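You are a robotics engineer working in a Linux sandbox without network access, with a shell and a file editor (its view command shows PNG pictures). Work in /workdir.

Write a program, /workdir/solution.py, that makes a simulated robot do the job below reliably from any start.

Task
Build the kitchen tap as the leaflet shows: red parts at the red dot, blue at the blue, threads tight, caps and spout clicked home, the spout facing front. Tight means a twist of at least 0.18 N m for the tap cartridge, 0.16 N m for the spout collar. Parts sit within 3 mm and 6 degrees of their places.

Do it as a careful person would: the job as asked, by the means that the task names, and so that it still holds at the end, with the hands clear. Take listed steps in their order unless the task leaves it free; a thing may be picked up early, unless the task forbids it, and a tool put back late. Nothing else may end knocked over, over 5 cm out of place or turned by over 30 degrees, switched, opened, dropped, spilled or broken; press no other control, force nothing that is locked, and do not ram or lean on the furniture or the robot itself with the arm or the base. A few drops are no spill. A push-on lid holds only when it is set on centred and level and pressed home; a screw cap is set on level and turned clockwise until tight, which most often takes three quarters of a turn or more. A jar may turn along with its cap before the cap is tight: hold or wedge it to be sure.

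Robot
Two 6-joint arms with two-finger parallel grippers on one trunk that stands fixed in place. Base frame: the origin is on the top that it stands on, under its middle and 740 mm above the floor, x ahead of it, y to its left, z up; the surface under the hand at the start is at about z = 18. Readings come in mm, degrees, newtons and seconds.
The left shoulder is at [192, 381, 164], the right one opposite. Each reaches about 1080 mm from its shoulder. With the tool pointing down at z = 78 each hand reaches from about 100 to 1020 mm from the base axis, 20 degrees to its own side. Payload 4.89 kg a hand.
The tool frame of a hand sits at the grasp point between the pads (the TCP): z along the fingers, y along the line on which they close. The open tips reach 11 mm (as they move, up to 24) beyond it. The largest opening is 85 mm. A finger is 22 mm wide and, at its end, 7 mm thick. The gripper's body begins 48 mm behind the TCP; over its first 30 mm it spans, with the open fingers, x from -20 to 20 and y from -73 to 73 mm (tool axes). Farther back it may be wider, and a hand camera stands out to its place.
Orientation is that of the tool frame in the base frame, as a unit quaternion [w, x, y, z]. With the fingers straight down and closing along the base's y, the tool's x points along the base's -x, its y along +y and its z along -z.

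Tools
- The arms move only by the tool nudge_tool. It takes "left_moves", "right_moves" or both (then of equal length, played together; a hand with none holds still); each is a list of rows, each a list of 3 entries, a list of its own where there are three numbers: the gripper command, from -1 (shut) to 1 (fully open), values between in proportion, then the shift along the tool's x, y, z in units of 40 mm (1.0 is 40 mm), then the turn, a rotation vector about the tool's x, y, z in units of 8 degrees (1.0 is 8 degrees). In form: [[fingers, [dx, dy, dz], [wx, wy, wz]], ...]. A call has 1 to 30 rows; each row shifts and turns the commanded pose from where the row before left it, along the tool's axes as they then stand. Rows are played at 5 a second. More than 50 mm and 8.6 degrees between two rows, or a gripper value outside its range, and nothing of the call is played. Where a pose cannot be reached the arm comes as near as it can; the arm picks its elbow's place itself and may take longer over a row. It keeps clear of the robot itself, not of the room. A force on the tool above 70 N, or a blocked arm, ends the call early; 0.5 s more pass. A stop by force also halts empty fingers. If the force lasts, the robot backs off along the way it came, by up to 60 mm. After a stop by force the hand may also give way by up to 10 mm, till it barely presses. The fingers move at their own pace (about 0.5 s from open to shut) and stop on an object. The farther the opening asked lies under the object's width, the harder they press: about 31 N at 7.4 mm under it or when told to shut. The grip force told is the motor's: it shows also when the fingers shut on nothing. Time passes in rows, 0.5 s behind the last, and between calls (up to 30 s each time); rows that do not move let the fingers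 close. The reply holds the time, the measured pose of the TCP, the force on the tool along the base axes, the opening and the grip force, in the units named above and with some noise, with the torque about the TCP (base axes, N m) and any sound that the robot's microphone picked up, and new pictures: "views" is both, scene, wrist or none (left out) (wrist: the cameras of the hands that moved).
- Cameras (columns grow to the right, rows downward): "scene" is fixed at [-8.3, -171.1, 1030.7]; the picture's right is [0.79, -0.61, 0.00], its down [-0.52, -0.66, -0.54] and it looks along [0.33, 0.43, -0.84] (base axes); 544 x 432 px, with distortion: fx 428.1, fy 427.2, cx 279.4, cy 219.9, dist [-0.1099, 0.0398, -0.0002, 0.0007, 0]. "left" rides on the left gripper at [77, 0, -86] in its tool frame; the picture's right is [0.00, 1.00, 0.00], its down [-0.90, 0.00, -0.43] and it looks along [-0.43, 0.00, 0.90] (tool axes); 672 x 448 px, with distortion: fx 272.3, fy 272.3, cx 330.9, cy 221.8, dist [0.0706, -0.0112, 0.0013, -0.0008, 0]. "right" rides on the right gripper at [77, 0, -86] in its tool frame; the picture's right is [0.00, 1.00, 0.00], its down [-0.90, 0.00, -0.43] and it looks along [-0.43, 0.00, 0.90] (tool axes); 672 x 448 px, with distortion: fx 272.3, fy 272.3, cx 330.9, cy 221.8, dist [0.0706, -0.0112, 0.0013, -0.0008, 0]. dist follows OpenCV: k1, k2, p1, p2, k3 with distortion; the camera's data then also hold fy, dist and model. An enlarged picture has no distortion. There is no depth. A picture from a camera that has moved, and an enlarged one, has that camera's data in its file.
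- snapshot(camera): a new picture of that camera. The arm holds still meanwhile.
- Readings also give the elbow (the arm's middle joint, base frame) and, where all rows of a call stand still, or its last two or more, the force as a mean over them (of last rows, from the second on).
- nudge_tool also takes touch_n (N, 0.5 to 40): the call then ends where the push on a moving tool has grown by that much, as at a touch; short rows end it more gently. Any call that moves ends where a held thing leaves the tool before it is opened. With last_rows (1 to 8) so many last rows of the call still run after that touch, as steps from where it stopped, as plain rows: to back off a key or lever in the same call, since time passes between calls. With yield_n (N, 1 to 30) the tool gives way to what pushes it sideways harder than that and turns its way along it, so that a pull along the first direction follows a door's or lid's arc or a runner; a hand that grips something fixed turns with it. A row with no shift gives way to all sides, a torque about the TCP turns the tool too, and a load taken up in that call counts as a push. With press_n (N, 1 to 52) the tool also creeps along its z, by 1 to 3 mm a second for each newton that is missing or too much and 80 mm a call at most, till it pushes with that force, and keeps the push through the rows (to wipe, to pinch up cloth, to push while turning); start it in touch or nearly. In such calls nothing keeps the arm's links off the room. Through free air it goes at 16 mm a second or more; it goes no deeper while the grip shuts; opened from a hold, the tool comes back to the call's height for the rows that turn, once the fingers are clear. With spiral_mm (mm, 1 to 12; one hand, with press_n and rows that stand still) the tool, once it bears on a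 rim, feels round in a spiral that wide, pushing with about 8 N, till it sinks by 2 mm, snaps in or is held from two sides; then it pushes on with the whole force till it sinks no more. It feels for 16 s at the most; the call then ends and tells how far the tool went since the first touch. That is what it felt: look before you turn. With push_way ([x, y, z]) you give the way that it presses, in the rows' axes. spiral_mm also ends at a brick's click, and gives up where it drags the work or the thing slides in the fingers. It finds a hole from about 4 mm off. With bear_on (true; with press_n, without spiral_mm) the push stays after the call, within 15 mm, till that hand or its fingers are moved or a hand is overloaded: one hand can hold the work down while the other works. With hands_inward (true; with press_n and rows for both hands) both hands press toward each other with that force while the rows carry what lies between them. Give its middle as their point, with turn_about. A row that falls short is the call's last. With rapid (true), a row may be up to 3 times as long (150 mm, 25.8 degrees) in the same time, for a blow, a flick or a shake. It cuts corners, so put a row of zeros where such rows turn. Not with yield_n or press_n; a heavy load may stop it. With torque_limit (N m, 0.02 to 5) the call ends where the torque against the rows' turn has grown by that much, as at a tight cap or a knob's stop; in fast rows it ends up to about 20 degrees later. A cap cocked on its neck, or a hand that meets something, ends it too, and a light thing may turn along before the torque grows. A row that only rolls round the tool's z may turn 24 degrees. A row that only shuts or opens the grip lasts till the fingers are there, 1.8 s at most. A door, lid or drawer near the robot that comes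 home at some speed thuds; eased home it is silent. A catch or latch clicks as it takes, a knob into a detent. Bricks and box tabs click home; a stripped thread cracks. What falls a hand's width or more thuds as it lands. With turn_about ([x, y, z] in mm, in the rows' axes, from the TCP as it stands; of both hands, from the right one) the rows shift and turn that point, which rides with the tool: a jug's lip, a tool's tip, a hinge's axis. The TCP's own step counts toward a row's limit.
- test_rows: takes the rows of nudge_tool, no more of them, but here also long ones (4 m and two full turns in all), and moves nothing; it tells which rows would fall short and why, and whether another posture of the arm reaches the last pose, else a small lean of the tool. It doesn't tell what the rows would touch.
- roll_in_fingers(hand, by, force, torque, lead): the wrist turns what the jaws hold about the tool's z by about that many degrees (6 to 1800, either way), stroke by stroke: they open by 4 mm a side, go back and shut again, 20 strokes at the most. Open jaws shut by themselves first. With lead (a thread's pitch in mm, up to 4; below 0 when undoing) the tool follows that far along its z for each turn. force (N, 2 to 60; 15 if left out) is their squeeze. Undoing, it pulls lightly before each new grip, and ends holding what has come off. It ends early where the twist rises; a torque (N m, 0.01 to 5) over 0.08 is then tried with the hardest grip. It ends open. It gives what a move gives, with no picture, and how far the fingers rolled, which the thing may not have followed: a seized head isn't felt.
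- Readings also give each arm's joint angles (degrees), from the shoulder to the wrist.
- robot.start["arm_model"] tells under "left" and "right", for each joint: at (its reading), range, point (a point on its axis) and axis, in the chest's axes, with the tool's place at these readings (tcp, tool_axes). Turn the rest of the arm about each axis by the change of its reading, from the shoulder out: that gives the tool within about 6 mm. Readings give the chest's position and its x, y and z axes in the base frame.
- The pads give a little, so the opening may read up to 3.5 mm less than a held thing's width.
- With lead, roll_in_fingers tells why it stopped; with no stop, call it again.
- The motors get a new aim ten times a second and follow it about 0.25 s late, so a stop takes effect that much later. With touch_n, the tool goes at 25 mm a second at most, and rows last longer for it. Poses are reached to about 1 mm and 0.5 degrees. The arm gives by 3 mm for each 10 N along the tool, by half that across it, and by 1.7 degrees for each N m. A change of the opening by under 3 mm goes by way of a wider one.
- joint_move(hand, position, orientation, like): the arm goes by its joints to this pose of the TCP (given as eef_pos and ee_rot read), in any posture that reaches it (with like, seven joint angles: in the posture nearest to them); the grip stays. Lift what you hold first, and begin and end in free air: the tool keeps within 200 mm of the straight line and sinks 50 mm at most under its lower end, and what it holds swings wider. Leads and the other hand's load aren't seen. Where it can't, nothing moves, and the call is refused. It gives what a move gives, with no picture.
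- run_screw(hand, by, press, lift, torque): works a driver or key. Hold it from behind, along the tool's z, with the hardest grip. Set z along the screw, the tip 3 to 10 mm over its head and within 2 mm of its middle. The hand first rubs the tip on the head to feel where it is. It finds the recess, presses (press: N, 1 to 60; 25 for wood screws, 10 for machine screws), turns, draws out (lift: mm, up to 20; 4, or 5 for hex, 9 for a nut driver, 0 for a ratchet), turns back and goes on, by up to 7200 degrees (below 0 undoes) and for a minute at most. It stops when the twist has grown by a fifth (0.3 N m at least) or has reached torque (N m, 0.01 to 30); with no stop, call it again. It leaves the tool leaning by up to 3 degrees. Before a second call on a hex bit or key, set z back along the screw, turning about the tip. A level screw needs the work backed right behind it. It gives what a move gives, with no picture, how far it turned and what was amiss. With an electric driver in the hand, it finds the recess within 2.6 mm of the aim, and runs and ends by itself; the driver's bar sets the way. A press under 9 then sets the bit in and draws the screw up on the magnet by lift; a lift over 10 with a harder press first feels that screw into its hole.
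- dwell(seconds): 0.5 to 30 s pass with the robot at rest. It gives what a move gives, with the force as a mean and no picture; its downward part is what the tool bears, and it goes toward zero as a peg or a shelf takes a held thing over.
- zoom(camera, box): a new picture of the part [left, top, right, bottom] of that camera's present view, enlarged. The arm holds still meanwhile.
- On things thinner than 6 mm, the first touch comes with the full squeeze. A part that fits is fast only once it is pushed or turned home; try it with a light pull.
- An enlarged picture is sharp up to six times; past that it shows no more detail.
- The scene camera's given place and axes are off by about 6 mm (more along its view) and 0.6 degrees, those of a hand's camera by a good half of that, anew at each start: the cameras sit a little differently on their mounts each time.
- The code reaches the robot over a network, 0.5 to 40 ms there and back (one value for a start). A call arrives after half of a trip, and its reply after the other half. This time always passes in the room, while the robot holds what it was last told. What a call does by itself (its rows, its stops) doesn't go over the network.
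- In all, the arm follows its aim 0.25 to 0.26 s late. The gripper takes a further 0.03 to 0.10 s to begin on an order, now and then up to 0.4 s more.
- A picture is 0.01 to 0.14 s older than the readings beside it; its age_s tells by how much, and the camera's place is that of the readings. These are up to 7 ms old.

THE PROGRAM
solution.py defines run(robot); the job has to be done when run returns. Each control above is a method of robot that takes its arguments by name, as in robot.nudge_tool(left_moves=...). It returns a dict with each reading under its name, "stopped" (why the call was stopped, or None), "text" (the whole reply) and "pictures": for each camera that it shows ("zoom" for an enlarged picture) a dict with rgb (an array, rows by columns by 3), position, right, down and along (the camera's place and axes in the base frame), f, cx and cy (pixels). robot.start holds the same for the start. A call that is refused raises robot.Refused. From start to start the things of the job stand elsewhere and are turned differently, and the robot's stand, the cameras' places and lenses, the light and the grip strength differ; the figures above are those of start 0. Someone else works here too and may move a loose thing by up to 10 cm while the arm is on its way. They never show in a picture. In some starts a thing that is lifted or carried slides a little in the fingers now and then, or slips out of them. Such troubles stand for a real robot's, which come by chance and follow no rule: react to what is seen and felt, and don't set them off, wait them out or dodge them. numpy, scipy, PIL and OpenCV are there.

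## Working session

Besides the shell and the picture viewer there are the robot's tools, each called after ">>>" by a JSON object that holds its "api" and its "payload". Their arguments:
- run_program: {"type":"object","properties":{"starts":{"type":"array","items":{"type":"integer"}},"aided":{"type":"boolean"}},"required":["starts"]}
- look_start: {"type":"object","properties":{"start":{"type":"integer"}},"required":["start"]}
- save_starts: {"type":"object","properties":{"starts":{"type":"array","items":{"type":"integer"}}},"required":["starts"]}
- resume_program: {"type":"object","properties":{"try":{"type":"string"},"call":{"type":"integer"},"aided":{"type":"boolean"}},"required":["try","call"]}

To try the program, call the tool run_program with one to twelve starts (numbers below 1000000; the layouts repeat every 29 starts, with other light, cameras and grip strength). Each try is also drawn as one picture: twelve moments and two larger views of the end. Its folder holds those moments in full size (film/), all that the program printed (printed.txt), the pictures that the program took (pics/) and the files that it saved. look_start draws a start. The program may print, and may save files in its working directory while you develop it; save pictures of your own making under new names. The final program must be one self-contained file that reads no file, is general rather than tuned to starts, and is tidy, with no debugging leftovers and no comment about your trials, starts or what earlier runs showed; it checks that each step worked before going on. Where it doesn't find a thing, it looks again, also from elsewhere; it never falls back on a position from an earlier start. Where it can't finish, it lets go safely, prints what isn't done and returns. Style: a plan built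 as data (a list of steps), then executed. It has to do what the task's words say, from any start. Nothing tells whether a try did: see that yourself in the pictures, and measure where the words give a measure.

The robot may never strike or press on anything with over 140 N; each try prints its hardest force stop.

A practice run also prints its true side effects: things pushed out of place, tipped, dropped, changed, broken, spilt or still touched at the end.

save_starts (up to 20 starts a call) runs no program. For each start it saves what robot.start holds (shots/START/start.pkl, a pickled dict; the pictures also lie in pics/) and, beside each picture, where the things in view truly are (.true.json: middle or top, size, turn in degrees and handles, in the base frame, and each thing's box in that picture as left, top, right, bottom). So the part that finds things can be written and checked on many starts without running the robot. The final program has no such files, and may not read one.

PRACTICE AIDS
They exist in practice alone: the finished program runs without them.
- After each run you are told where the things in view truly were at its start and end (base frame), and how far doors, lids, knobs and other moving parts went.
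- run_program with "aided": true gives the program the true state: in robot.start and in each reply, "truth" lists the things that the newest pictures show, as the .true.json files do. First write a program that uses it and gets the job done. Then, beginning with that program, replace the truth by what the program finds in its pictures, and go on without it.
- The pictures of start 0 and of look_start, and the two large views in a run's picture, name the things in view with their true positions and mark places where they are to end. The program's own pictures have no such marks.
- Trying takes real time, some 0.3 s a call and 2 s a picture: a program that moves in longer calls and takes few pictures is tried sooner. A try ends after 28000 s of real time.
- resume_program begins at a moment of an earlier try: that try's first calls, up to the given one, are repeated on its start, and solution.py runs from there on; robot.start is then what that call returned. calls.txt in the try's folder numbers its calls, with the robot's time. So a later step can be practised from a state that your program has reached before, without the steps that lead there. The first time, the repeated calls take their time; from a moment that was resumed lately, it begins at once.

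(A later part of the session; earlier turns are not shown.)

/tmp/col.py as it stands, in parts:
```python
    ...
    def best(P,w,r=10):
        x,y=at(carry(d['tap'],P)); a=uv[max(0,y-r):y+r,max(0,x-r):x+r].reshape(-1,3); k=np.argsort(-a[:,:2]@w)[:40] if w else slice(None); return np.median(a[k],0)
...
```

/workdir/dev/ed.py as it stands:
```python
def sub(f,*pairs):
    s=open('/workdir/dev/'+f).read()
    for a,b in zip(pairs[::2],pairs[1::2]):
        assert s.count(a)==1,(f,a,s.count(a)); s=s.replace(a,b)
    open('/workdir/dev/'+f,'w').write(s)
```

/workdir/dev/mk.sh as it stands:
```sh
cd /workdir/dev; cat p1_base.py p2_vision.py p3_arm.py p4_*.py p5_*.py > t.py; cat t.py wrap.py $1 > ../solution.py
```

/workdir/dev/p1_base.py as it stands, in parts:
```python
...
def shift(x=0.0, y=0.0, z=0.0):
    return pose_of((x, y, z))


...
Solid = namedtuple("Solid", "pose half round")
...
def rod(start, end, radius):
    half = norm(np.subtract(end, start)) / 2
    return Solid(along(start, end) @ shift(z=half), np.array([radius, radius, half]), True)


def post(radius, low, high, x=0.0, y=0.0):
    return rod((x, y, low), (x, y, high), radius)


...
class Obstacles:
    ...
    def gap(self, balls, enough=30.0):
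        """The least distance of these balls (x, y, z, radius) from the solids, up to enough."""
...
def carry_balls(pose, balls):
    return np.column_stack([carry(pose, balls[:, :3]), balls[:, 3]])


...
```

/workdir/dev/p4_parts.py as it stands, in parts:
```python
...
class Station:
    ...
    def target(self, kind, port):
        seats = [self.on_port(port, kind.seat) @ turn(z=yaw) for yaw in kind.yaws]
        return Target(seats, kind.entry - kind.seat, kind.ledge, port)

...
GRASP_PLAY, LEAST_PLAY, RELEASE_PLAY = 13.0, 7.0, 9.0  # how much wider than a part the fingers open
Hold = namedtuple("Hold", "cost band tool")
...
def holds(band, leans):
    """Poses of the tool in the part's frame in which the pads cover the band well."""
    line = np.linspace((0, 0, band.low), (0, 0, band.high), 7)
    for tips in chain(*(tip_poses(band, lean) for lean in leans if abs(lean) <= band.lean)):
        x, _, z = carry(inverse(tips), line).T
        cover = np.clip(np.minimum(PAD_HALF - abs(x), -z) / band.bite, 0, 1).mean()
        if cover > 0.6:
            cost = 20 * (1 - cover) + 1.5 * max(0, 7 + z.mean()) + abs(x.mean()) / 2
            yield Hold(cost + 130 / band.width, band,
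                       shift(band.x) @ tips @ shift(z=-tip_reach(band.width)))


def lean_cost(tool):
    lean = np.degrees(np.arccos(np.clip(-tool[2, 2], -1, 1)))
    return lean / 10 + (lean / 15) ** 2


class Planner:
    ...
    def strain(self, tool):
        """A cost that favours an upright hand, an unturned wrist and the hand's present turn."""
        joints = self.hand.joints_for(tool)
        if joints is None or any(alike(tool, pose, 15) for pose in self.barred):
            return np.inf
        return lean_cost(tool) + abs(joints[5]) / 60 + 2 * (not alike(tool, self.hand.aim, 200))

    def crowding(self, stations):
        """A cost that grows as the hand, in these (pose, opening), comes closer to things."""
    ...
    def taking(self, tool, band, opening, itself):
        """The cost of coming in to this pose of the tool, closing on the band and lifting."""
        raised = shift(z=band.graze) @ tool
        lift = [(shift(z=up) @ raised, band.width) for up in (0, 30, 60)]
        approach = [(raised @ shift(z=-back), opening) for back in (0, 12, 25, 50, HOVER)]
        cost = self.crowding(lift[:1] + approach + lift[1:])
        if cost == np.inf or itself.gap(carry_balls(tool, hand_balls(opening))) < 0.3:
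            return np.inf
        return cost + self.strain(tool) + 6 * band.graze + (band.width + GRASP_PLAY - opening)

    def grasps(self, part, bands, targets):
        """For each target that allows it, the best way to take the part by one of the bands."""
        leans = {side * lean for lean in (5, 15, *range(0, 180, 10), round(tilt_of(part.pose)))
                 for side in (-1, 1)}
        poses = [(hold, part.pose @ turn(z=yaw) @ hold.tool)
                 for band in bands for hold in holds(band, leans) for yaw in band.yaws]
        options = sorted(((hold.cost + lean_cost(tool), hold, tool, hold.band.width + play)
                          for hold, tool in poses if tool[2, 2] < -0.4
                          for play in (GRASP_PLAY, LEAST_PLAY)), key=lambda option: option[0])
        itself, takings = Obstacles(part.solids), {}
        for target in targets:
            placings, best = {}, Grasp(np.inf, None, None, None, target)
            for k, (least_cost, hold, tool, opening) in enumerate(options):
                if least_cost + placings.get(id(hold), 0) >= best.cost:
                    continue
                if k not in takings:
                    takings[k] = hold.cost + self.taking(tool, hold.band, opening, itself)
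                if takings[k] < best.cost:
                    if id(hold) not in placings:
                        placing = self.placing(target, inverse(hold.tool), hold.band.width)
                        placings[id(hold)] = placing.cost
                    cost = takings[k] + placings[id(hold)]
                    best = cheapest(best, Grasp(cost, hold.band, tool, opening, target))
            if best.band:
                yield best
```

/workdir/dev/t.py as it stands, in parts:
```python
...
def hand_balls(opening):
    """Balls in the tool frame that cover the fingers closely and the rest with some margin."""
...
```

```bash
cd /workdir/dev; sleep 60; tail -n2 e1.txt e2.txt | cut -c1-250; OMP_NUM_THREADS=1 python3 -m cProfile -s tottime ev4.py 12 | head -30 | cut -c1-150;  OMP_NUM_THREADS=1 python3 -m cProfile -s cumtime ev4.py 12 | grep "t.py" | head -16 | cut -c1-150
```

```text
==> e1.txt <==
13 47  cart(r154 c30 w8 4s b20 t20 p13 g13.0) hand(r417 c18 w33 2s b0 t0 p13 g5.1) hand(r161 c38 w58 0s b30 t30 p13 g6.4)
14 30 

==> e2.txt <==
27 46  cart(r200 c24 w8 6s b10 t10 p13 g9.3) hand(r443 c18 w33 3s b0 t0 p13 g5.1)
28 50  ASIDE cart(r390 c43 w30 7s b74 t1 p13 g5.5) hand(r167 c48 w58 0s b40 t40 p13 g4.4)
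12 82 
         81562596 function calls (81546357 primitive calls) in 82.438 seconds

   Ordered by: internal time

   ncalls  tottime  percall  cumtime  percall filename:lineno(function)
   290756   15.299    0.000   23.339    0.000 t.py:127(distances)
   467082    5.934    0.000   19.603    0.000 numeric.py:1556(cross)
  1991452    5.532    0.000    5.532    0.000 {method 'reduce' of 'numpy.ufunc' objects}
  2802492    4.826    0.000    7.635    0.000 numeric.py:1420(normalize_axis_tuple)
  1111531    4.627    0.000    8.182    0.000 _linalg.py:2623(norm)
  1401246    3.275    0.000   12.307    0.000 numeric.py:1482(moveaxis)
   234928    2.418    0.000    4.092    0.000 function_base.py:26(linspace)
    56790    2.365    0.000    3.893    0.000 t.py:753(joints_for)
   146768    2.072    0.000   29.364    0.000 t.py:136(gap)
    93380    1.979    0.000   11.390    0.000 t.py:776(links)
   567114    1.891    0.000    2.647    0.000 _shape_base_impl.py:628(column_stack)
   466900    1.420    0.000    1.420    0.000 t.py:781(<genexpr>)
    50729    1.177    0.000   78.422    0.002 t.py:797(gap)
   715206    1.162    0.000    1.588    0.000 _twodim_base_impl.py:176(eye)
   715192    1.142    0.000    2.730    0.000 t.py:35(pose_of)
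   186851    1.095    0.000   21.316    0.000 t.py:99(along)
10659015/10657705    1.068    0.000    1.068    0.000 {built-in method builtins.len}
   384188    1.036    0.000    2.213    0.000 shape_base.py:220(vstack)
  5604984    0.977    0.000    1.447    0.000 numeric.py:1469(<genexpr>)
   373796    0.943    0.000    2.919    0.000 t.py:57(unit)
   186831    0.941    0.000   24.071    0.000 t.py:106(rod)
  4804465    0.895    0.000    1.033    0.000 {built-in method builtins.isinstance}
   121000    0.881    0.000    0.881    0.000 {Rodrigues}
  1764736    0.733    0.000    0.733    0.000 {built-in method numpy.array}
       12    0.000    0.000   94.425    7.869 t.py:1583(plan_taking)
       12    0.007    0.001   94.420    7.868 t.py:1588(direct)
       24    0.171    0.007   94.412    3.934 t.py:1274(grasps)
    12826    0.187    0.000   90.918    0.007 t.py:1242(crowding)
    50729    1.398    0.000   90.700    0.002 t.py:797(gap)
    12390    0.283    0.000   89.803    0.007 t.py:1264(taking)
    46690    0.653    0.000   34.296    0.001 t.py:789(trunk)
   146768    2.410    0.000   33.900    0.000 t.py:136(gap)
   186831    1.092    0.000   27.563    0.000 t.py:106(rod)
   290756   17.672    0.000   26.865    0.000 t.py:127(distances)
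   186851    1.255    0.000   24.371    0.000 t.py:99(along)
    93435    0.064    0.000   14.263    0.000 t.py:111(post)
    93380    2.285    0.000   13.258    0.000 t.py:776(links)
    56790    2.764    0.000    4.598    0.000 t.py:753(joints_for)
       91    0.015    0.000    3.504    0.039 t.py:1251(placing)
   373796    1.091    0.000    3.352    0.000 t.py:57(unit)
```

```bash
cd /workdir/dev; python3 - <<'E'
from ed import sub
sub('p1_base.py',"""    return rod((x, y, low), (x, y, high), radius)
""","""    return Solid(shift(x, y, (low + high) / 2), np.array([radius, radius, (high - low) / 2]), True)
""")
sub('p4_parts.py',
"""        cost = self.crowding(lift[:1] + approach + lift[1:])
        if cost == np.inf or itself.gap(carry_balls(tool, hand_balls(opening))) < 0.3:
            return np.inf
        return cost + self.strain(tool) + 6 * band.graze + (band.width + GRASP_PLAY - opening)
""","""        if itself.gap(carry_balls(tool, hand_balls(opening))) < 0.3:
            return np.inf
        return self.crowding(lift[:1] + approach + lift[1:])
""",
'''        """The cost of coming in to this pose of the tool, closing on the band and lifting."""''',
'''        """The crowding in coming in to this pose of the tool, closing on the band and lifting."""''',
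"""        options = sorted(((hold.cost + lean_cost(tool), hold, tool, hold.band.width + play)
                          for hold, tool in poses if tool[2, 2] < -0.4
                          for play in (GRASP_PLAY, LEAST_PLAY)), key=lambda option: option[0])
""","""        rated = [(hold.cost + self.strain(tool), hold, tool)
                 for hold, tool in poses if tool[2, 2] < -0.4]
        options = sorted(((cost + GRASP_PLAY - play, hold, tool, hold.band.width + play)
                          for cost, hold, tool in rated for play in (GRASP_PLAY, LEAST_PLAY)),
                         key=lambda option: option[0])
""",
"""                if least_cost + placings.get(id(hold), 0) >= best.cost:
                    continue
                if k not in takings:
                    takings[k] = hold.cost + self.taking(tool, hold.band, opening, itself)
""","""                to_come = placings.get(id(hold)) or lean_cost(target.seats[0] @ hold.tool)
                if least_cost + to_come + 1 >= best.cost:
                    continue
                if k not in takings:
                    takings[k] = least_cost + self.taking(tool, hold.band, opening, itself)
""",
"""            yield Hold(cost + 130 / band.width, band,""","""            yield Hold(cost + 130 / band.width + 6 * band.graze, band,""")
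E
sh mk.sh; (OMP_NUM_THREADS=1 python3 ev4.py 2 6 12 13 > e3.txt 2>&1 &  OMP_NUM_THREADS=1 python3 ev4.py 18 20 26 28 > e4.txt 2>&1; wait); cat e3.txt e4.txt
```

```text
2 14  cart(r366 c101 w8 1s b80 t21 p13 g1.5) hand(r198 c28 w33 0s b10 t10 p13 g4.9)
6 12  cart(r136 c35 w8 2s b30 t30 p13 g10.1)
12 10 
13 14  cart(r154 c30 w8 2s b20 t20 p13 g13.0) hand(r417 c18 w33 0s b0 t0 p13 g5.1) hand(r161 c38 w58 0s b30 t30 p13 g6.4)
18 10  wash(r177 c50 w31.6 1s b30 t30 p13 g4.8) cap(r176 c50 w20.5 1s b30 t30 p13 g3.8)
20 10  cart(r597 c61 w8 2s b70 t30 p13 g4.6) hand(r458 c21 w33 0s b0 t0 p13 g5.1)
26 15  cart(r180 c26 w8 1s b10 t10 p13 g5.8) ASIDE cart(r539 c54 w30 4s b80 t9 p13 g4.3)
28 19  ASIDE cart(r390 c43 w30 7s b74 t1 p13 g5.5) hand(r167 c48 w58 0s b40 t40 p13 g4.4)
```

```bash
cd /workdir/dev; sh mk.sh; tail -5 ../solution.py
```

```text
    return m
def run(robot):
    t0 = _tm.process_time()
    try: _run(robot)
    finally: print('clock', _S['clock'], 'calls', _S['n'], 'pics', _S['pics'], 'cpu', round(_tm.process_time() - t0))
```

>>> {"api": "run_program", "payload": {"starts": [4,5,7,9,11,13,14,15,19,23,6,20], "aided": true}}

```text
start 4: the program ran to its end; ended at 1039 s after 440 calls; force stops 0; side effects: none; picture: runs/023_start4/film.png
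truly, at the start (base frame, mm): fibre washer middle [233.0, 635.0, 37.0], turned -90.0 degrees; valve shroud middle [363.0, 634.0, 39.0], turned -86.0 degrees; cross handle middle [458.0, 635.0, 34.0], turned -70.0 degrees; fibre washer middle [233.0, 245.0, 37.0], turned -90.0 degrees; valve shroud middle [447.0, 351.0, 39.0], turned 107.0 degrees; cross handle middle [444.0, 551.0, 34.0], turned -83.0 degrees; tap cartridge middle [165.0, 618.0, 38.0], turned 18.0 degrees; index cap middle [256.0, 577.0, 34.0], turned -64.0 degrees; tap cartridge middle [135.0, 262.0, 38.0], turned 41.0 degrees; index cap middle [230.0, 346.0, 34.0], turned -46.0 degrees; spout collar middle [243.0, 430.0, 35.0], turned -120.0 degrees; tap spout middle [506.0, 189.0, 119.0], turned 50.0 degrees; orange t-shirt middle [171.0, 955.0, 19.0], its own corners (two of the hem, then the upper outer ends) [[242.0, 1001.0, 2.0], [261.0, 990.0, 2.0], [208.0, 905.0, 1.0], [234.0, 907.0, 2.0]], the middle of its top edge [75.0, 944.0, 21.0], 23% lying open; leg tube middle [458.0, 105.0, 58.0], turned -90.0 degrees; leg tube middle [383.0, 105.0, 58.0], turned -90.0 degrees; leg socket middle [458.0, 25.0, 24.0], turned -90.0 degrees
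truly, at the end (base frame, mm): fibre washer middle [349.0, 525.0, 101.0], turned -91.0 degrees; valve shroud middle [349.0, 525.0, 117.0], turned -86.0 degrees; cross handle middle [348.0, 355.0, 138.0], turned -45.0 degrees; valve shroud middle [348.0, 355.0, 117.0], turned 106.0 degrees; cross handle middle [348.0, 525.0, 138.0], turned -45.0 degrees; tap cartridge middle [348.0, 525.0, 121.0], turned -1.0 degrees; index cap middle [348.0, 525.0, 155.0], turned -64.0 degrees; index cap middle [348.0, 355.0, 155.0], turned -46.0 degrees; spout collar middle [348.0, 440.0, 103.0], turned -118.0 degrees; tap spout middle [289.0, 440.0, 195.0], turned -90.0 degrees
The tap is built.
clock 1039.3 calls 440 pics 77 cpu 98

start 5: the program ran to its end; ended at 970 s after 430 calls; force stops 0; side effects: none; picture: runs/023_start5/film.png
truly, at the start (base frame, mm): fibre washer middle [233.0, 435.0, 37.0], turned -90.0 degrees; valve shroud middle [300.0, 422.0, 39.0], turned -121.0 degrees; cross handle middle [458.0, 435.0, 34.0], turned -70.0 degrees; fibre washer middle [233.0, 45.0, 37.0], turned -90.0 degrees; valve shroud middle [424.0, 327.0, 39.0], turned 73.0 degrees; cross handle middle [340.0, 60.0, 34.0], turned -56.0 degrees; tap cartridge middle [371.0, 499.0, 38.0], turned -115.0 degrees; index cap middle [256.0, 336.0, 34.0], turned -119.0 degrees; tap cartridge middle [162.0, 218.0, 38.0], turned 167.0 degrees; index cap middle [236.0, 124.0, 37.0], turned 91.0 degrees; spout collar middle [447.0, 120.0, 35.0], turned -36.0 degrees; tap spout middle [506.0, -11.0, 119.0], turned 50.0 degrees; leg tube middle [383.0, -95.0, 58.0], turned -90.0 degrees; leg tube middle [458.0, -95.0, 58.0], turned -90.0 degrees; leg tube middle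 [308.0, -95.0, 58.0], turned -90.0 degrees; tap leaflet middle [629.0, 274.0, 133.0], turned -89.0 degrees
truly, at the end (base frame, mm): valve shroud middle [348.0, 155.0, 117.0], turned 180.0 degrees; cross handle middle [348.0, 325.0, 138.0], turned -45.0 degrees; valve shroud middle [348.0, 325.0, 117.0], turned -78.0 degrees; cross handle middle [348.0, 155.0, 138.0], turned -45.0 degrees; tap cartridge middle [348.0, 325.0, 121.0], turned -120.0 degrees; index cap middle [348.0, 325.0, 155.0], turned -122.0 degrees; index cap middle [348.0, 155.0, 155.0], turned -12.0 degrees; spout collar middle [348.0, 240.0, 103.0], turned -36.0 degrees; tap spout middle [289.0, 240.0, 195.0], turned -90.0 degrees
The tap is built.
clock 969.8 calls 430 pics 78 cpu 87

start 7: the program ran to its end; ended at 952 s after 426 calls; force stops 0; side effects: none; picture: runs/023_start7/film.png
truly, at the start (base frame, mm): fibre washer middle [233.0, 385.0, 37.0], turned -90.0 degrees; valve shroud middle [295.0, 382.0, 39.0], turned 22.0 degrees; cross handle middle [434.0, 343.0, 34.0], turned -134.0 degrees; fibre washer middle [233.0, -5.0, 37.0], turned -90.0 degrees; valve shroud middle [361.0, 14.0, 39.0], turned -164.0 degrees; cross handle middle [229.0, 159.0, 34.0], turned -49.0 degrees; tap cartridge middle [342.0, 461.0, 38.0], turned -40.0 degrees; index cap middle [237.0, 326.0, 37.0], turned 63.0 degrees; tap cartridge middle [291.0, -90.0, 38.0], turned 30.0 degrees; index cap middle [258.0, 22.0, 34.0], turned 172.0 degrees; spout collar middle [244.0, 261.0, 35.0], turned -85.0 degrees; tap spout middle [506.0, -61.0, 119.0], turned 50.0 degrees; leg tube middle [383.0, -145.0, 58.0], turned -90.0 degrees; leg tube middle [458.0, -145.0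, 58.0], turned -90.0 degrees; leg tube middle [308.0, -145.0, 58.0], turned -90.0 degrees; tap leaflet middle [609.0, 231.0, 133.0], turned -91.0 degrees
truly, at the end (base frame, mm): fibre washer middle [348.0, 275.0, 101.0], turned 88.0 degrees; valve shroud middle [348.0, 275.0, 117.0], turned 21.0 degrees; cross handle middle [348.0, 275.0, 138.0], turned -135.0 degrees; valve shroud middle [348.0, 105.0, 117.0], turned -163.0 degrees; cross handle middle [348.0, 105.0, 138.0], turned -45.0 degrees; tap cartridge middle [348.0, 275.0, 121.0], turned -76.0 degrees; index cap middle [348.0, 275.0, 155.0], turned 142.0 degrees; index cap middle [348.0, 105.0, 155.0], turned 171.0 degrees; spout collar middle [348.0, 190.0, 103.0], turned -84.0 degrees; tap spout middle [289.0, 190.0, 195.0], turned -90.0 degrees
The tap is built.
clock 952.3 calls 426 pics 77 cpu 94

start 9: the program ran to its end; ended at 294 s after 153 calls; force stops 0; side effects: none; picture: runs/023_start9/film.png
truly, at the start (base frame, mm): fibre washer middle [233.0, 435.0, 37.0], turned -90.0 degrees; valve shroud middle [438.0, 88.0, 39.0], turned 13.0 degrees; cross handle middle [458.0, 435.0, 34.0], turned -70.0 degrees; fibre washer middle [233.0, 45.0, 37.0], turned -90.0 degrees; valve shroud middle [448.0, 194.0, 39.0], turned 54.0 degrees; cross handle middle [221.0, 184.0, 34.0], turned 169.0 degrees; tap cartridge middle [177.0, 88.0, 38.0], turned 83.0 degrees; index cap middle [285.0, 400.0, 34.0], turned -106.0 degrees; tap cartridge middle [136.0, 221.0, 38.0], turned -123.0 degrees; index cap middle [233.0, 80.0, 34.0], turned -45.0 degrees; spout collar middle [451.0, 331.0, 35.0], turned 71.0 degrees; tap spout middle [506.0, -11.0, 119.0], turned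 50.0 degrees; leg tube middle [383.0, -95.0, 58.0], turned -90.0 degrees; leg tube middle [458.0, -95.0, 58.0], turned -90.0 degrees; leg tube middle [308.0, -95.0, 58.0], turned -90.0 degrees; leg tube middle [233.0, -95.0, 58.0], turned -90.0 degrees
truly, at the end (base frame, mm): fibre washer middle [351.0, 325.0, 102.0], turned 86.0 degrees; valve shroud middle [438.0, 88.0, 39.0], turned 13.0 degrees; cross handle middle [458.0, 435.0, 34.0], turned -70.0 degrees; fibre washer middle [233.0, 45.0, 37.0], turned -90.0 degrees; valve shroud middle [448.0, 194.0, 39.0], turned 54.0 degrees; cross handle middle [221.0, 184.0, 34.0], turned 169.0 degrees; tap cartridge middle [177.0, 88.0, 38.0], turned 83.0 degrees; index cap middle [285.0, 400.0, 34.0], turned -106.0 degrees; tap cartridge middle [136.0, 221.0, 38.0], turned -123.0 degrees; index cap middle [233.0, 80.0, 34.0], turned -45.0 degrees; spout collar middle [451.0, 331.0, 35.0], turned 71.0 degrees; tap spout middle [506.0, -11.0, 119.0], turned 50.0 degrees; tap leaflet middle [616.0, 294.0, 133.0], turned -88.0 degrees
Attempt 1 to fit the washer at the red port: it does not sit right
Attempt 2 to fit the washer at the red port: there is no way to take it
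Attempt 3 to fit the washer at the red port: there is no way to take it
Attempt 4 to fit the washer at the red port: there is no way to take it
Attempt 5 to fit the washer at the red port: there is no way to take it
Attempt 6 to fit the washer at the red port: there is no way to take it
Not done: fit the washer at the red port; fit the washer at the blue port; fit the red cartridge at the red port; fit the blue cartridge at the blue port; fit the shroud at the red port; fit the shroud at the blue port; fit the handle at the red port; fit the handle at the blue port; fit the red cap at the red port; fit the blue cap at the blue port; fit the collar at the middle port; fit the spout at the middle port; check the red handle; check the blue handle; take the hand away
clock 294.0 calls 153 pics 42 cpu 89

start 11: the program ran to its end; ended at 2952 s after 935 calls; force stops 0; side effects: legs tube tipped; legs tube was pushed out of place; picture: runs/023_start11/film.png
truly, at the start (base frame, mm): fibre washer middle [233.0, 435.0, 37.0], turned -90.0 degrees; valve shroud middle [472.0, 332.0, 39.0], turned 173.0 degrees; cross handle middle [377.0, 424.0, 34.0], turned -33.0 degrees; fibre washer middle [233.0, 45.0, 37.0], turned -90.0 degrees; valve shroud middle [433.0, 224.0, 39.0], turned 135.0 degrees; cross handle middle [385.0, 55.0, 34.0], turned 94.0 degrees; tap cartridge middle [270.0, 561.0, 12.0], turned -176.0 degrees; index cap middle [249.0, 400.0, 34.0], turned 31.0 degrees; tap cartridge middle [156.0, 222.0, 38.0], turned 176.0 degrees; index cap middle [234.0, 187.0, 38.0], turned -72.0 degrees; spout collar middle [251.0, 267.0, 35.0], turned -88.0 degrees; tap spout middle [506.0, -11.0, 119.0], turned 50.0 degrees; leg tube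 middle [383.0, -95.0, 58.0], turned -90.0 degrees; leg tube middle [458.0, -95.0, 58.0], turned -90.0 degrees; leg tube middle [308.0, -95.0, 58.0], turned -90.0 degrees; orange t-shirt middle [170.0, 755.0, 19.0], its own corners (two of the hem, then the upper outer ends) [[242.0, 801.0, 2.0], [261.0, 790.0, 2.0], [208.0, 705.0, 1.0], [234.0, 707.0, 2.0]], the middle of its top edge [75.0, 744.0, 21.0], 23% lying open
truly, at the end (base frame, mm): fibre washer middle [349.0, 325.0, 101.0], turned -89.0 degrees; valve shroud middle [349.0, 325.0, 117.0], turned 173.0 degrees; cross handle middle [348.0, 325.0, 138.0], turned 45.0 degrees; valve shroud middle [348.0, 155.0, 117.0], turned 135.0 degrees; cross handle middle [348.0, 155.0, 138.0], turned 135.0 degrees; tap cartridge middle [348.0, 325.0, 121.0], turned -48.0 degrees; index cap middle [348.0, 325.0, 155.0], turned 29.0 degrees; index cap middle [348.0, 155.0, 155.0], turned -17.0 degrees; spout collar middle [348.0, 240.0, 103.0], turned -79.0 degrees; tap spout middle [433.0, -132.0, 43.0], turned 30.0 degrees; leg tube middle [383.0, -95.0, 58.0], turned -90.0 degrees; leg tube middle [308.0, -95.0, 58.0], turned -90.0 degrees; leg tube middle [233.0, -95.0, 58.0], turned -90.0 degrees; leg tube middle [462.0, -135.0, 50.0], turned -120.0 degrees; leg socket middle [382.0, -174.0, 24.0], turned -91.0 degrees; leg socket middle [308.0, -175.0, 24.0], turned -90.0 degrees
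Attempt 1 to fit the spout at the middle port: stopped in row 9 (left hand): the held thing left the tool; the commanded pose is now the measured one
Attempt 2 to fit the spout at the middle port: the camera cannot be brought to see the place
Attempt 3 to fit the spout at the middle port: the camera cannot be brought to see the place
Attempt 4 to fit the spout at the middle port: the camera cannot be brought to see the place
Attempt 5 to fit the spout at the middle port: the camera cannot be brought to see the place
Attempt 6 to fit the spout at the middle port: no spout is to be seen
Not done: fit the spout at the middle port; check the red handle; check the blue handle; take the hand away
clock 2951.9 calls 935 pics 248 cpu 5784

start 13: the program ran to its end; ended at 1111 s after 496 calls; force stops 0; side effects: none; picture: runs/023_start13/film.png
truly, at the start (base frame, mm): fibre washer middle [233.0, 635.0, 37.0], turned -90.0 degrees; valve shroud middle [449.0, 482.0, 39.0], turned 31.0 degrees; cross handle middle [444.0, 582.0, 34.0], turned -54.0 degrees; fibre washer middle [233.0, 245.0, 37.0], turned -90.0 degrees; valve shroud middle [443.0, 352.0, 39.0], turned -151.0 degrees; cross handle middle [218.0, 387.0, 34.0], turned -42.0 degrees; tap cartridge middle [208.0, 698.0, 38.0], turned -39.0 degrees; index cap middle [241.0, 583.0, 34.0], turned -102.0 degrees; tap cartridge middle [176.0, 521.0, 38.0], turned 18.0 degrees; index cap middle [229.0, 302.0, 38.0], turned -55.0 degrees; spout collar middle [242.0, 496.0, 35.0], turned -98.0 degrees; tap spout middle [506.0, 189.0, 119.0], turned 50.0 degrees; leg tube middle [458.0, 105.0, 58.0], turned -90.0 degrees; leg tube middle [383.0, 105.0, 58.0], turned -90.0 degrees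; leg socket middle [458.0, 25.0, 24.0], turned -90.0 degrees; leg tube middle [308.0, 105.0, 58.0], turned -90.0 degrees
truly, at the end (base frame, mm): fibre washer middle [348.0, 525.0, 101.0], turned -88.0 degrees; valve shroud middle [349.0, 525.0, 117.0], turned 31.0 degrees; cross handle middle [348.0, 525.0, 138.0], turned -45.0 degrees; valve shroud middle [348.0, 355.0, 117.0], turned -151.0 degrees; cross handle middle [348.0, 355.0, 138.0], turned -45.0 degrees; tap cartridge middle [348.0, 525.0, 121.0], turned -92.0 degrees; index cap middle [348.0, 525.0, 155.0], turned -103.0 degrees; tap cartridge middle [348.0, 355.0, 121.0], turned 11.0 degrees; index cap middle [348.0, 355.0, 155.0], turned 48.0 degrees; spout collar middle [348.0, 440.0, 103.0], turned -136.0 degrees; tap spout middle [289.0, 440.0, 195.0], turned -90.0 degrees
Attempt 1 to fit the blue cartridge at the blue port: it cannot be brought to its place
Attempt 2 to fit the blue cartridge at the blue port: it cannot be brought to its place
Attempt 1 to fit the collar at the middle port: it cannot be brought to its place
Attempt 2 to fit the collar at the middle port: it cannot be brought to its place
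The tap is built.
clock 1110.6 calls 496 pics 89 cpu 118

start 14: the program ran to its end; ended at 974 s after 421 calls; force stops 0; side effects: none; picture: runs/023_start14/film.png
truly, at the start (base frame, mm): fibre washer middle [233.0, 435.0, 37.0], turned -90.0 degrees; valve shroud middle [435.0, 399.0, 39.0], turned 90.0 degrees; cross handle middle [212.0, 298.0, 34.0], turned -126.0 degrees; fibre washer middle [233.0, 45.0, 37.0], turned -90.0 degrees; valve shroud middle [255.0, 16.0, 39.0], turned 84.0 degrees; cross handle middle [241.0, 170.0, 34.0], turned 57.0 degrees; tap cartridge middle [399.0, 509.0, 38.0], turned 122.0 degrees; index cap middle [265.0, 389.0, 34.0], turned 99.0 degrees; tap cartridge middle [176.0, -63.0, 38.0], turned -19.0 degrees; index cap middle [219.0, 79.0, 34.0], turned 172.0 degrees; spout collar middle [452.0, 152.0, 35.0], turned -70.0 degrees; tap spout middle [506.0, -11.0, 119.0], turned 50.0 degrees; leg tube middle [458.0, -95.0, 58.0], turned -90.0 degrees; leg tube middle [383.0, -95.0, 58.0], turned -90.0 degrees; tap leaflet middle [614.0, 279.0, 133.0], turned -89.0 degrees; leg tube middle [308.0, -95.0, 58.0], turned -90.0 degrees
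truly, at the end (base frame, mm): fibre washer middle [348.0, 325.0, 101.0], turned -14.0 degrees; valve shroud middle [349.0, 325.0, 117.0], turned 88.0 degrees; cross handle middle [348.0, 325.0, 138.0], turned 135.0 degrees; valve shroud middle [348.0, 155.0, 117.0], turned 84.0 degrees; cross handle middle [348.0, 155.0, 138.0], turned 45.0 degrees; tap cartridge middle [348.0, 325.0, 121.0], turned 99.0 degrees; index cap middle [348.0, 325.0, 155.0], turned 99.0 degrees; index cap middle [348.0, 155.0, 155.0], turned 174.0 degrees; spout collar middle [348.0, 240.0, 103.0], turned -69.0 degrees; tap spout middle [289.0, 240.0, 195.0], turned -90.0 degrees
Attempt 1 to fit the washer at the red port: it cannot be brought to its place
The tap is built.
clock 974.1 calls 421 pics 76 cpu 91

start 15: the program ran to its end; ended at 988 s after 421 calls; force stops 0; side effects: none; picture: runs/023_start15/film.png
truly, at the start (base frame, mm): fibre washer middle [233.0, 635.0, 37.0], turned -90.0 degrees; valve shroud middle [376.0, 620.0, 39.0], turned -94.0 degrees; cross handle middle [459.0, 594.0, 34.0], turned 144.0 degrees; fibre washer middle [233.0, 245.0, 37.0], turned -90.0 degrees; valve shroud middle [448.0, 513.0, 39.0], turned 105.0 degrees; cross handle middle [233.0, 434.0, 34.0], turned -19.0 degrees; tap cartridge middle [110.0, 697.0, 38.0], turned 110.0 degrees; index cap middle [244.0, 602.0, 34.0], turned 38.0 degrees; index cap middle [234.0, 362.0, 34.0], turned -105.0 degrees; spout collar middle [361.0, 254.0, 35.0], turned 0.0 degrees; tap spout middle [506.0, 189.0, 119.0], turned 50.0 degrees; leg tube middle [383.0, 105.0, 58.0], turned -90.0 degrees; leg tube middle [458.0, 105.0, 58.0], turned -90.0 degrees; leg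 tube middle [308.0, 105.0, 58.0], turned -90.0 degrees; leg socket middle [383.0, 25.0, 24.0], turned -90.0 degrees; orange t-shirt middle [171.0, 955.0, 19.0], its own corners (two of the hem, then the upper outer ends) [[242.0, 1001.0, 2.0], [261.0, 990.0, 2.0], [208.0, 905.0, 1.0], [234.0, 907.0, 2.0]], the middle of its top edge [75.0, 944.0, 21.0], 23% lying open
truly, at the end (base frame, mm): fibre washer middle [349.0, 525.0, 101.0], turned -89.0 degrees; valve shroud middle [349.0, 525.0, 117.0], turned -99.0 degrees; cross handle middle [348.0, 525.0, 138.0], turned 135.0 degrees; valve shroud middle [348.0, 355.0, 117.0], turned 103.0 degrees; cross handle middle [348.0, 355.0, 138.0], turned 45.0 degrees; index cap middle [348.0, 525.0, 155.0], turned 37.0 degrees; index cap middle [348.0, 355.0, 155.0], turned -106.0 degrees; spout collar middle [348.0, 440.0, 103.0], turned 2.0 degrees; tap spout middle [289.0, 440.0, 195.0], turned -90.0 degrees
The tap is built.
clock 987.5 calls 421 pics 77 cpu 101

start 19: the program ran to its end; ended at 1067 s after 465 calls; force stops 0; side effects: none; picture: runs/023_start19/film.png
truly, at the start (base frame, mm): fibre washer middle [233.0, 435.0, 37.0], turned -90.0 degrees; valve shroud middle [425.0, 320.0, 39.0], turned -22.0 degrees; cross handle middle [411.0, 410.0, 34.0], turned -94.0 degrees; fibre washer middle [233.0, 45.0, 37.0], turned -90.0 degrees; valve shroud middle [427.0, 166.0, 39.0], turned 0.0 degrees; cross handle middle [233.0, 168.0, 35.0], turned 170.0 degrees; tap cartridge middle [355.0, 562.0, 12.0], turned -177.0 degrees; tap cartridge middle [106.0, 178.0, 38.0], turned 152.0 degrees; index cap middle [250.0, 92.0, 34.0], turned -69.0 degrees; spout collar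 middle [254.0, 308.0, 35.0], turned -46.0 degrees; tap spout middle [506.0, -11.0, 119.0], turned 50.0 degrees; leg tube middle [458.0, -95.0, 58.0], turned -90.0 degrees; leg tube middle [383.0, -95.0, 58.0], turned -90.0 degrees; tap leaflet middle [601.0, 285.0, 133.0], turned -91.0 degrees; leg tube middle [308.0, -95.0, 58.0], turned -90.0 degrees; battery pack middle [864.0, -15.0, 318.0], turned 60.0 degrees
truly, at the end (base frame, mm): valve shroud middle [348.0, 325.0, 117.0], turned -172.0 degrees; cross handle middle [348.0, 325.0, 138.0], turned -135.0 degrees; valve shroud middle [348.0, 155.0, 117.0], turned -2.0 degrees; cross handle middle [348.0, 155.0, 138.0], turned -135.0 degrees; tap cartridge middle [348.0, 325.0, 121.0], turned -32.0 degrees; index cap middle [348.0, 325.0, 155.0], turned 106.0 degrees; index cap middle [348.0, 155.0, 155.0], turned -70.0 degrees; spout collar middle [348.0, 240.0, 103.0], turned -36.0 degrees; tap spout middle [289.0, 240.0, 195.0], turned -90.0 degrees
Attempt 1 to fit the shroud at the blue port: the fingers did not close on it
The tap is built.
clock 1067.2 calls 465 pics 87 cpu 125

start 23: the program ran to its end; ended at 994 s after 433 calls; force stops 0; side effects: none; picture: runs/023_start23/film.png
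truly, at the start (base frame, mm): fibre washer middle [233.0, 435.0, 37.0], turned -90.0 degrees; valve shroud middle [368.0, 395.0, 39.0], turned 26.0 degrees; cross handle middle [459.0, 404.0, 34.0], turned -68.0 degrees; fibre washer middle [233.0, 45.0, 37.0], turned -90.0 degrees; valve shroud middle [449.0, 224.0, 39.0], turned 39.0 degrees; cross handle middle [220.0, 191.0, 37.0], turned 99.0 degrees; tap cartridge middle [301.0, 562.0, 12.0], turned 160.0 degrees; index cap middle [269.0, 386.0, 34.0], turned -99.0 degrees; tap cartridge middle [348.0, -15.0, 38.0], turned 18.0 degrees; index cap middle [257.0, 93.0, 34.0], turned -78.0 degrees; spout collar middle [242.0, 306.0, 35.0], turned 8.0 degrees; tap spout middle [506.0, -11.0, 119.0], turned 50.0 degrees; leg tube middle [383.0, -95.0, 58.0], turned -90.0 degrees; orange t-shirt middle [171.0, 755.0, 19.0], its own corners (two of the hem, then the upper outer ends) [[242.0, 801.0, 2.0], [261.0, 790.0, 2.0], [208.0, 705.0, 1.0], [234.0, 707.0, 2.0]], the middle of its top edge [75.0, 744.0, 21.0], 23% lying open; leg tube middle [458.0, -95.0, 58.0], turned -90.0 degrees; leg tube middle [308.0, -95.0, 58.0], turned -90.0 degrees
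truly, at the end (base frame, mm): fibre washer middle [348.0, 325.0, 101.0], turned 105.0 degrees; valve shroud middle [348.0, 325.0, 117.0], turned 26.0 degrees; cross handle middle [348.0, 325.0, 138.0], turned 45.0 degrees; valve shroud middle [349.0, 155.0, 117.0], turned 39.0 degrees; cross handle middle [348.0, 155.0, 138.0], turned -134.0 degrees; tap cartridge middle [348.0, 325.0, 121.0], turned 21.0 degrees; index cap middle [348.0, 325.0, 155.0], turned -97.0 degrees; index cap middle [348.0, 155.0, 155.0], turned -80.0 degrees; spout collar middle [348.0, 240.0, 103.0], turned 10.0 degrees; tap spout middle [289.0, 239.0, 195.0], turned -89.0 degrees
The tap is built.
clock 994.3 calls 433 pics 77 cpu 97

start 6: the program ran to its end; ended at 582 s after 260 calls; force stops 0; side effects: none; picture: runs/023_start6/film.png
truly, at the start (base frame, mm): fibre washer middle [233.0, 435.0, 37.0], turned -90.0 degrees; valve shroud middle [451.0, 244.0, 39.0], turned 14.0 degrees; cross handle middle [387.0, 430.0, 34.0], turned -147.0 degrees; fibre washer middle [233.0, 45.0, 37.0], turned -90.0 degrees; valve shroud middle [323.0, 52.0, 39.0], turned -42.0 degrees; cross handle middle [233.0, 195.0, 34.0], turned -45.0 degrees; index cap middle [253.0, 469.0, 34.0], turned 50.0 degrees; tap cartridge middle [174.0, 345.0, 38.0], turned 151.0 degrees; index cap middle [264.0, 110.0, 34.0], turned -88.0 degrees; spout collar middle [270.0, 332.0, 35.0], turned 96.0 degrees; tap spout middle [506.0, -11.0, 119.0], turned 50.0 degrees; tap leaflet middle [612.0, 265.0, 133.0], turned -90.0 degrees; leg tube middle [383.0, -95.0, 58.0], turned -90.0 degrees; leg tube middle [308.0, -95.0, 58.0], turned -90.0 degrees; leg tube middle [458.0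, -95.0, 58.0], turned -90.0 degrees; leg tube middle [233.0, -95.0, 58.0], turned -90.0 degrees
truly, at the end (base frame, mm): fibre washer middle [348.0, 326.0, 101.0], turned 116.0 degrees; valve shroud middle [451.0, 244.0, 39.0], turned 14.0 degrees; cross handle middle [387.0, 430.0, 34.0], turned -147.0 degrees; fibre washer middle [348.0, 155.0, 102.0], turned -89.0 degrees; valve shroud middle [323.0, 52.0, 39.0], turned -42.0 degrees; cross handle middle [233.0, 195.0, 34.0], turned -45.0 degrees; tap cartridge middle [348.0, 325.0, 121.0], turned 44.0 degrees; index cap middle [253.0, 469.0, 34.0], turned 50.0 degrees; tap cartridge middle [161.0, 346.0, 12.0], turned 119.0 degrees; index cap middle [264.0, 110.0, 34.0], turned -88.0 degrees; spout collar middle [270.0, 332.0, 35.0], turned 96.0 degrees; tap spout middle [506.0, -11.0, 119.0], turned 50.0 degrees; tap leaflet middle [612.0, 265.0, 133.0], turned -90.0 degrees
Attempt 1 to fit the blue cartridge at the blue port: stopped in row 9 (left hand): the held thing left the tool; the commanded pose is now the measured one
Attempt 2 to fit the blue cartridge at the blue port: the camera cannot be brought to see the place
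Attempt 3 to fit the blue cartridge at the blue port: the camera cannot be brought to see the place
Attempt 4 to fit the blue cartridge at the blue port: the camera cannot be brought to see the place
Attempt 5 to fit the blue cartridge at the blue port: the camera cannot be brought to see the place
Attempt 6 to fit the blue cartridge at the blue port: the camera cannot be brought to see the place
Not done: fit the blue cartridge at the blue port; fit the shroud at the red port; fit the shroud at the blue port; fit the handle at the red port; fit the handle at the blue port; fit the red cap at the red port; fit the blue cap at the blue port; fit the collar at the middle port; fit the spout at the middle port; check the red handle; check the blue handle; take the hand away
clock 582.4 calls 260 pics 69 cpu 123

start 20: the program ran to its end; ended at 1141 s after 501 calls; force stops 0; side effects: none; picture: runs/023_start20/film.png
truly, at the start (base frame, mm): fibre washer middle [233.0, 385.0, 37.0], turned -90.0 degrees; valve shroud middle [439.0, 267.0, 39.0], turned 72.0 degrees; cross handle middle [431.0, 151.0, 34.0], turned -42.0 degrees; fibre washer middle [233.0, -5.0, 37.0], turned -90.0 degrees; valve shroud middle [438.0, 75.0, 39.0], turned -1.0 degrees; cross handle middle [237.0, 128.0, 34.0], turned -65.0 degrees; tap cartridge middle [322.0, 468.0, 38.0], turned 5.0 degrees; index cap middle [247.0, 307.0, 34.0], turned 135.0 degrees; tap cartridge middle [362.0, -95.0, 18.0], turned 173.0 degrees; index cap middle [237.0, 30.0, 34.0], turned -167.0 degrees; spout collar middle [369.0, 379.0, 35.0], turned -107.0 degrees; tap spout middle [506.0, -61.0, 119.0], turned 50.0 degrees; tap leaflet middle [612.0, 215.0, 133.0], turned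 -90.0 degrees; leg tube middle [458.0, -145.0, 58.0], turned -90.0 degrees; leg tube middle [383.0, -145.0, 58.0], turned -90.0 degrees; leg tube middle [308.0, -145.0, 58.0], turned -90.0 degrees
truly, at the end (base frame, mm): fibre washer middle [348.0, 276.0, 101.0], turned 89.0 degrees; valve shroud middle [348.0, 276.0, 117.0], turned 73.0 degrees; cross handle middle [348.0, 275.0, 138.0], turned -45.0 degrees; valve shroud middle [348.0, 105.0, 117.0], turned -1.0 degrees; cross handle middle [348.0, 105.0, 138.0], turned -45.0 degrees; tap cartridge middle [348.0, 275.0, 121.0], turned -49.0 degrees; index cap middle [348.0, 275.0, 155.0], turned 137.0 degrees; index cap middle [348.0, 105.0, 155.0], turned -167.0 degrees; spout collar middle [348.0, 190.0, 103.0], turned -104.0 degrees; tap spout middle [289.0, 190.0, 195.0], turned -90.0 degrees
Attempt 1 to fit the handle at the red port: the fingers did not close on it
The tap is built.
clock 1141.3 calls 501 pics 95 cpu 161
```

```bash
cd /workdir/runs
grep -v -E "seen|from" 023_start9/log.txt | sed -n 5,30p | cut -c1-170; echo; grep -v -E "seen|from" 023_start14/log.txt | sed -n 5,26p | cut -c1-200
```

```text
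26 38 p7 == fit the washer at the red port
37 73 p12 measure washer 0.92 [233.25,435.18,37.69] 4.28 35.00
37 73 p12 grasp 40.57 31.60 44.60 15.00 15.00 True
41 82 p13 measure washer 0.84 [233.22,435.19,36.94] 4.21 35.00
41 82 p13 grasp 38.66 31.60 44.60 15.00 15.00 True
48 92 p13 closed 30.90 31.60 [0.36,0.12,-0.35] [0.0,0.2,-0.4] 21.0
53 101 p14 in hand washer 0.79 [2.21,0.09,0.74] [-0.02,4.3,-0.26]
53 101 p14   loose 0.83 [2.46,0.12,3.57] [0.12,2.44,-0.05]
55 104 p14 over [-0.34,0.27,10.36] 19.28
57 108 p14 pressed -0.01 False [-0.7,0.4,2.9]
65 116 p16 examine washer 0.94 [2.25,0.58,0.93] [0.76,-2.88,2.4]
65 116 p16 TROUBLE it does not sit right
65 116 p16 == fit the washer at the red port
73 128 p18 examine washer 0.93 [2.2,0.73,0.81] [1.34,-2.99,-4.38]
82 141 p21 study washer 0.95 0.90 [350.65,325.47,102.46] 177.08
82 141 p21 measure washer 0.95 [350.66,325.45,102.46] 177.07 None
82 141 p21 TROUBLE there is no way to take it
82 141 p21 == fit the washer at the red port
90 162 p23 examine washer 0.93 [2.51,0.74,0.96] [0.99,-2.63,-5.01]
99 175 p26 study washer 0.94 0.89 [350.78,325.53,102.47] 176.98
99 175 p26 measure washer 0.94 [350.78,325.54,102.42] 176.74 None
99 175 p26 TROUBLE there is no way to take it
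99 175 p26 == fit the washer at the red port
107 197 p28 examine washer 0.92 [2.31,0.79,0.85] [1.18,-2.9,-4.63]
116 210 p31 study washer 0.94 0.90 [350.78,325.48,102.31] 177.23
116 210 p31 measure washer 0.94 [350.81,325.44,102.3] 177.19 None

26 41 p7 == fit the washer at the red port
37 74 p12 measure washer 0.94 [233.02,434.8,37.52] 4.04 35.00
37 74 p12 grasp 41.32 31.60 44.60 15.00 15.00 True
41 83 p13 measure washer 0.94 [232.99,434.85,36.72] 0.28 35.00
41 83 p13 grasp 39.11 31.60 44.60 15.00 15.00 True
48 93 p13 closed 31.60 31.60 [0.47,-0.02,0.44] [0.5,0.5,1.0] 15.9
49 94 p13 barred
49 94 p13 barred
49 94 p13 barred
49 94 p13 barred
49 94 p13 barred
49 94 p13 barred
49 94 p13 barred
49 94 p13 barred
49 94 p13 barred
49 94 p13 barred
49 94 p13 barred
49 94 p13 barred
49 94 p13 TROUBLE it cannot be brought to its place
49 94 p13 == fit the washer at the red port
55 115 p14 in hand washer 0.91 [0.08,-0.03,0.06] [-0.04,-0.13,0.03]
55 115 p14   loose 0.91 [0.1,0.01,0.16] [-0.25,-0.33,-0.2]
```

```bash
cd /workdir/runs; awk '/fit the blue cartridge/{f=1} f' 023_start6/log.txt | grep -v -E "seen" | head -32 | cut -c1-190; echo; awk '/fit the spout/{f=1} f' 023_start11/log.txt | grep -v -E "seen" | head -40 | cut -c1-190
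```

```text
127 304 p26 == fit the blue cartridge at the blue port
130 309 p27 measure blue cartridge 0.86 [174.27,344.72,38.13] 0.14 0.00
130 309 p27 grasp 35.22 8 21.00 30.00 30.00 True
133 315 p28 measure blue cartridge 0.81 [174.04,344.73,38.26] 0.22 0.00
133 315 p28 grasp 33.22 8 21.00 30.00 30.00 True
140 325 p28 closed 7.80 8 [0.1,0.21,0.41] [-0.4,0.3,-0.1] 20.9
143 328 p28 ['heard: thud']
143 328 p28 TROUBLE stopped in row 9 (left hand): the held thing left the tool; the commanded pose is now the measured one
143 328 p28 == fit the blue cartridge at the blue port
148 338 p29   from -0.00 45.00 [16.4,2.9,101.2,85.4,85.0,-164.7]
151 341 p30   from 80.00 45.00 [-2.7,-24.1,126.2,97.4,71.3,-103.8]
151 341 p30 examine blue cartridge 0.11 [3.89,-6.9,-10.45] [-14.91,0.51,-2.42]
165 375 p36   from -40.00 45.00 [9.4,-30.6,142.8,95.7,99.9,150.4]
165 375 p36 TROUBLE the camera cannot be brought to see the place
165 375 p36 == fit the blue cartridge at the blue port
171 386 p37   from 140.00 45.00 [11.0,-41.4,139.1,114.6,80.9,-27.7]
174 390 p38   from 60.00 45.00 [0.5,-15.6,119.8,94.2,73.4,-120.9]
174 390 p38 examine blue cartridge 0.10 [-1.59,16.95,-5.28] [28.56,9.47,-10.86]
188 425 p44   from -40.00 45.00 [9.6,-31.1,143.2,95.4,100.1,150.9]
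188 425 p44 TROUBLE the camera cannot be brought to see the place
188 425 p44 == fit the blue cartridge at the blue port
194 436 p45   from 140.00 45.00 [10.1,-41.6,139.0,114.2,80.4,-28.3]
197 440 p46   from 60.00 45.00 [0.0,-15.4,119.4,93.8,73.2,-121.4]
197 440 p46 examine blue cartridge 0.11 [-1.68,9.33,-0.32] [16.05,3.24,-6.75]
211 475 p52   from -40.00 45.00 [9.1,-31.1,142.8,95.0,99.8,150.5]
211 475 p52 TROUBLE the camera cannot be brought to see the place
211 475 p52 == fit the blue cartridge at the blue port
217 486 p53   from 140.00 45.00 [10.6,-41.0,138.6,114.3,80.7,-28.1]
220 490 p54   from 60.00 45.00 [0.5,-15.2,119.2,94.1,73.5,-121.1]
220 490 p54 examine blue cartridge 0.09 [-1.14,6.47,-3.43] [12.23,2.27,0.86]
234 525 p60   from -40.00 45.00 [9.3,-30.7,142.9,95.5,100.2,150.6]
234 525 p60 TROUBLE the camera cannot be brought to see the place

389 889 p67 == fit the spout at the middle port
392 895 p68 measure spout 0.87 [504.84,-9.45,119.25] 1.60 None
392 895 p68 grasp 13.45 21 34.00 2.30 0.00 True
395 899 p69 measure spout 0.74 [505.8,-10.33,118.17] 1.93 None
395 899 p69 grasp 11.45 21 34.00 2.30 0.00 True
402 908 p69 closed 21.00 21 [-0.2,0.34,0.26] [-0.4,-0.1,0.2] 29.6
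403 911 p69 TROUBLE stopped in row 9 (left hand): the held thing left the tool; the commanded pose is now the measured one
403 911 p69 == fit the spout at the middle port
408 921 p70   from -60.00 45.00 [31.2,-2.1,86.5,67.2,98.9,152.5]
411 925 p71   from -140.00 45.00 [52.7,-27.5,108.9,80.4,109.5,92.8]
411 925 p71 examine spout 0.23 [-4.74,-6.8,28.12] [-7.01,-4.06,94.76]
414 937 p72 spout 0.22 75.99
422 945 p76   suspect spout 0.24 [26.34,433.14,14.12] 89.65
429 989 p78   from 120.00 45.00 [-160.6,-43.6,137.8,79.2,102.5,141.1]
429 989 p78 TROUBLE the camera cannot be brought to see the place
429 989 p78 == fit the spout at the middle port
436 1007 p79   from 80.00 45.00 [-35.9,-35.0,108.6,59.3,76.3,-137.8]
439 1012 p80   from 180.00 45.00 [35.1,-52.4,120.3,83.9,101.1,33.6]
439 1012 p80 examine spout 0.30 [5.95,-8.0,27.87] [-0.3,2.66,3.57]
442 1023 p81 spout 0.23 76.51
450 1031 p85   suspect spout 0.12 [290.5,188.34,48.32] 90.14
456 1072 p87   from -40.00 45.00 [28.4,5.5,99.3,85.8,93.7,169.0]
459 1075 p88   from -120.00 45.00 [54.6,-8.9,116.2,98.7,107.7,115.9]
459 1075 p88 study spout 0.37 0.18 [307.0,185.45,40.62] 166.02
459 1075 p88 measure spout 0.31 [308.29,183.87,38.32] 167.29 None
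459 1075 p88   suspect spout 0.10 [406.43,206.15,69.8] 89.72
465 1105 p90   from -40.00 45.00 [21.6,15.8,84.0,81.4,95.7,162.5]
468 1109 p91   from -120.00 45.00 [41.4,-4.9,110.6,101.8,109.2,102.0]
468 1109 p91 study spout 0.22 0.08 [405.59,214.7,52.4] 131.22
468 1109 p91 measure spout 0.22 [404.99,215.24,52.31] 130.88 None
468 1109 p91   suspect spout 0.09 [405.38,256.59,74.95] 87.29
474 1140 p93   from -40.00 45.00 [17.0,11.8,88.3,82.0,97.3,158.1]
478 1150 p94   from 40.00 45.00 [-12.0,1.0,100.8,84.5,80.6,-153.4]
478 1150 p94 study spout 0.29 0.11 [403.83,270.3,58.28] 122.11
478 1150 p94 measure spout 0.24 [402.48,274.13,55.55] 120.10 None
478 1150 p94   suspect spout 0.08 [402.51,277.16,42.21] 88.66
484 1184 p96   from 40.00 45.00 [-14.5,1.7,104.9,89.0,81.5,-155.9]
487 1188 p97   from 120.00 45.00 [-42.4,-42.9,136.1,88.9,70.8,-103.2]
487 1188 p97 study spout 0.29 0.09 [389.7,289.59,40.95] 169.82
487 1188 p97 measure spout 0.30 [389.98,288.95,41.3] 170.06 None
```

```bash
cd /workdir/runs; ls 023_start11/film | head -30; cat ../dev/show.py | head -30
```

```text
00_0s.png
01_40s.png
02_123s.png
03_177s.png
04_333s.png
05_613s.png
06_883s.png
07_1457s.png
08_1714s.png
09_2027s.png
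10_2520s.png
11_2952s.png
from ev import *
import glob
KINDS={k.name:k for k in SEARCH_ORDER+[SPOUT]}
def many(f):
    o=[]
    with open(f,'rb') as h:
        while True:
            try: o.append(pickle.load(h))
            except EOFError: return o
def folder(r): return '/workdir/runs/'+r.replace('s','_start')
@cache
def getviews(r):
    return many(folder(r)+'/views.pkl')
def getview(r,k,mount=None):
    v=dict(getviews(r)[k]); v['picture']=dict(v['picture']); v['picture']['rgb']=cv2.imdecode(v['picture']['png'],1); return v,mkview(v,mount)
if __name__=='__main__':
    ims=[];lab=[];raw=sys.argv[1]=='raw'
    for a in sys.argv[1+raw:]:
        r,ks=a.split(':')
        for k in map(int,ks.split(',')):
            v,V=getview(r,k)
            if raw: ims.append(v['picture']['rgb']); lab.append(f'{r} {k}'); continue
            F=[f for f in many(folder(r)+'/fits.pkl') if f['pic']==k]
            for tag,f,p in [('prior',F[0],F[0]['prior'])]+[('%.2f'%f['score'],f,f['pose']) for f in F[-2:]]:
                ims.append(draw(V,v['picture']['rgb'],KINDS[f['kind']].shape,p,[],size=400)); lab.append(f'{r} {k} {tag}')
    sheet(ims,2 if raw and len(ims)<5 else 3,(.9 if len(ims)<5 else .62) if raw else 1,lab)
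```

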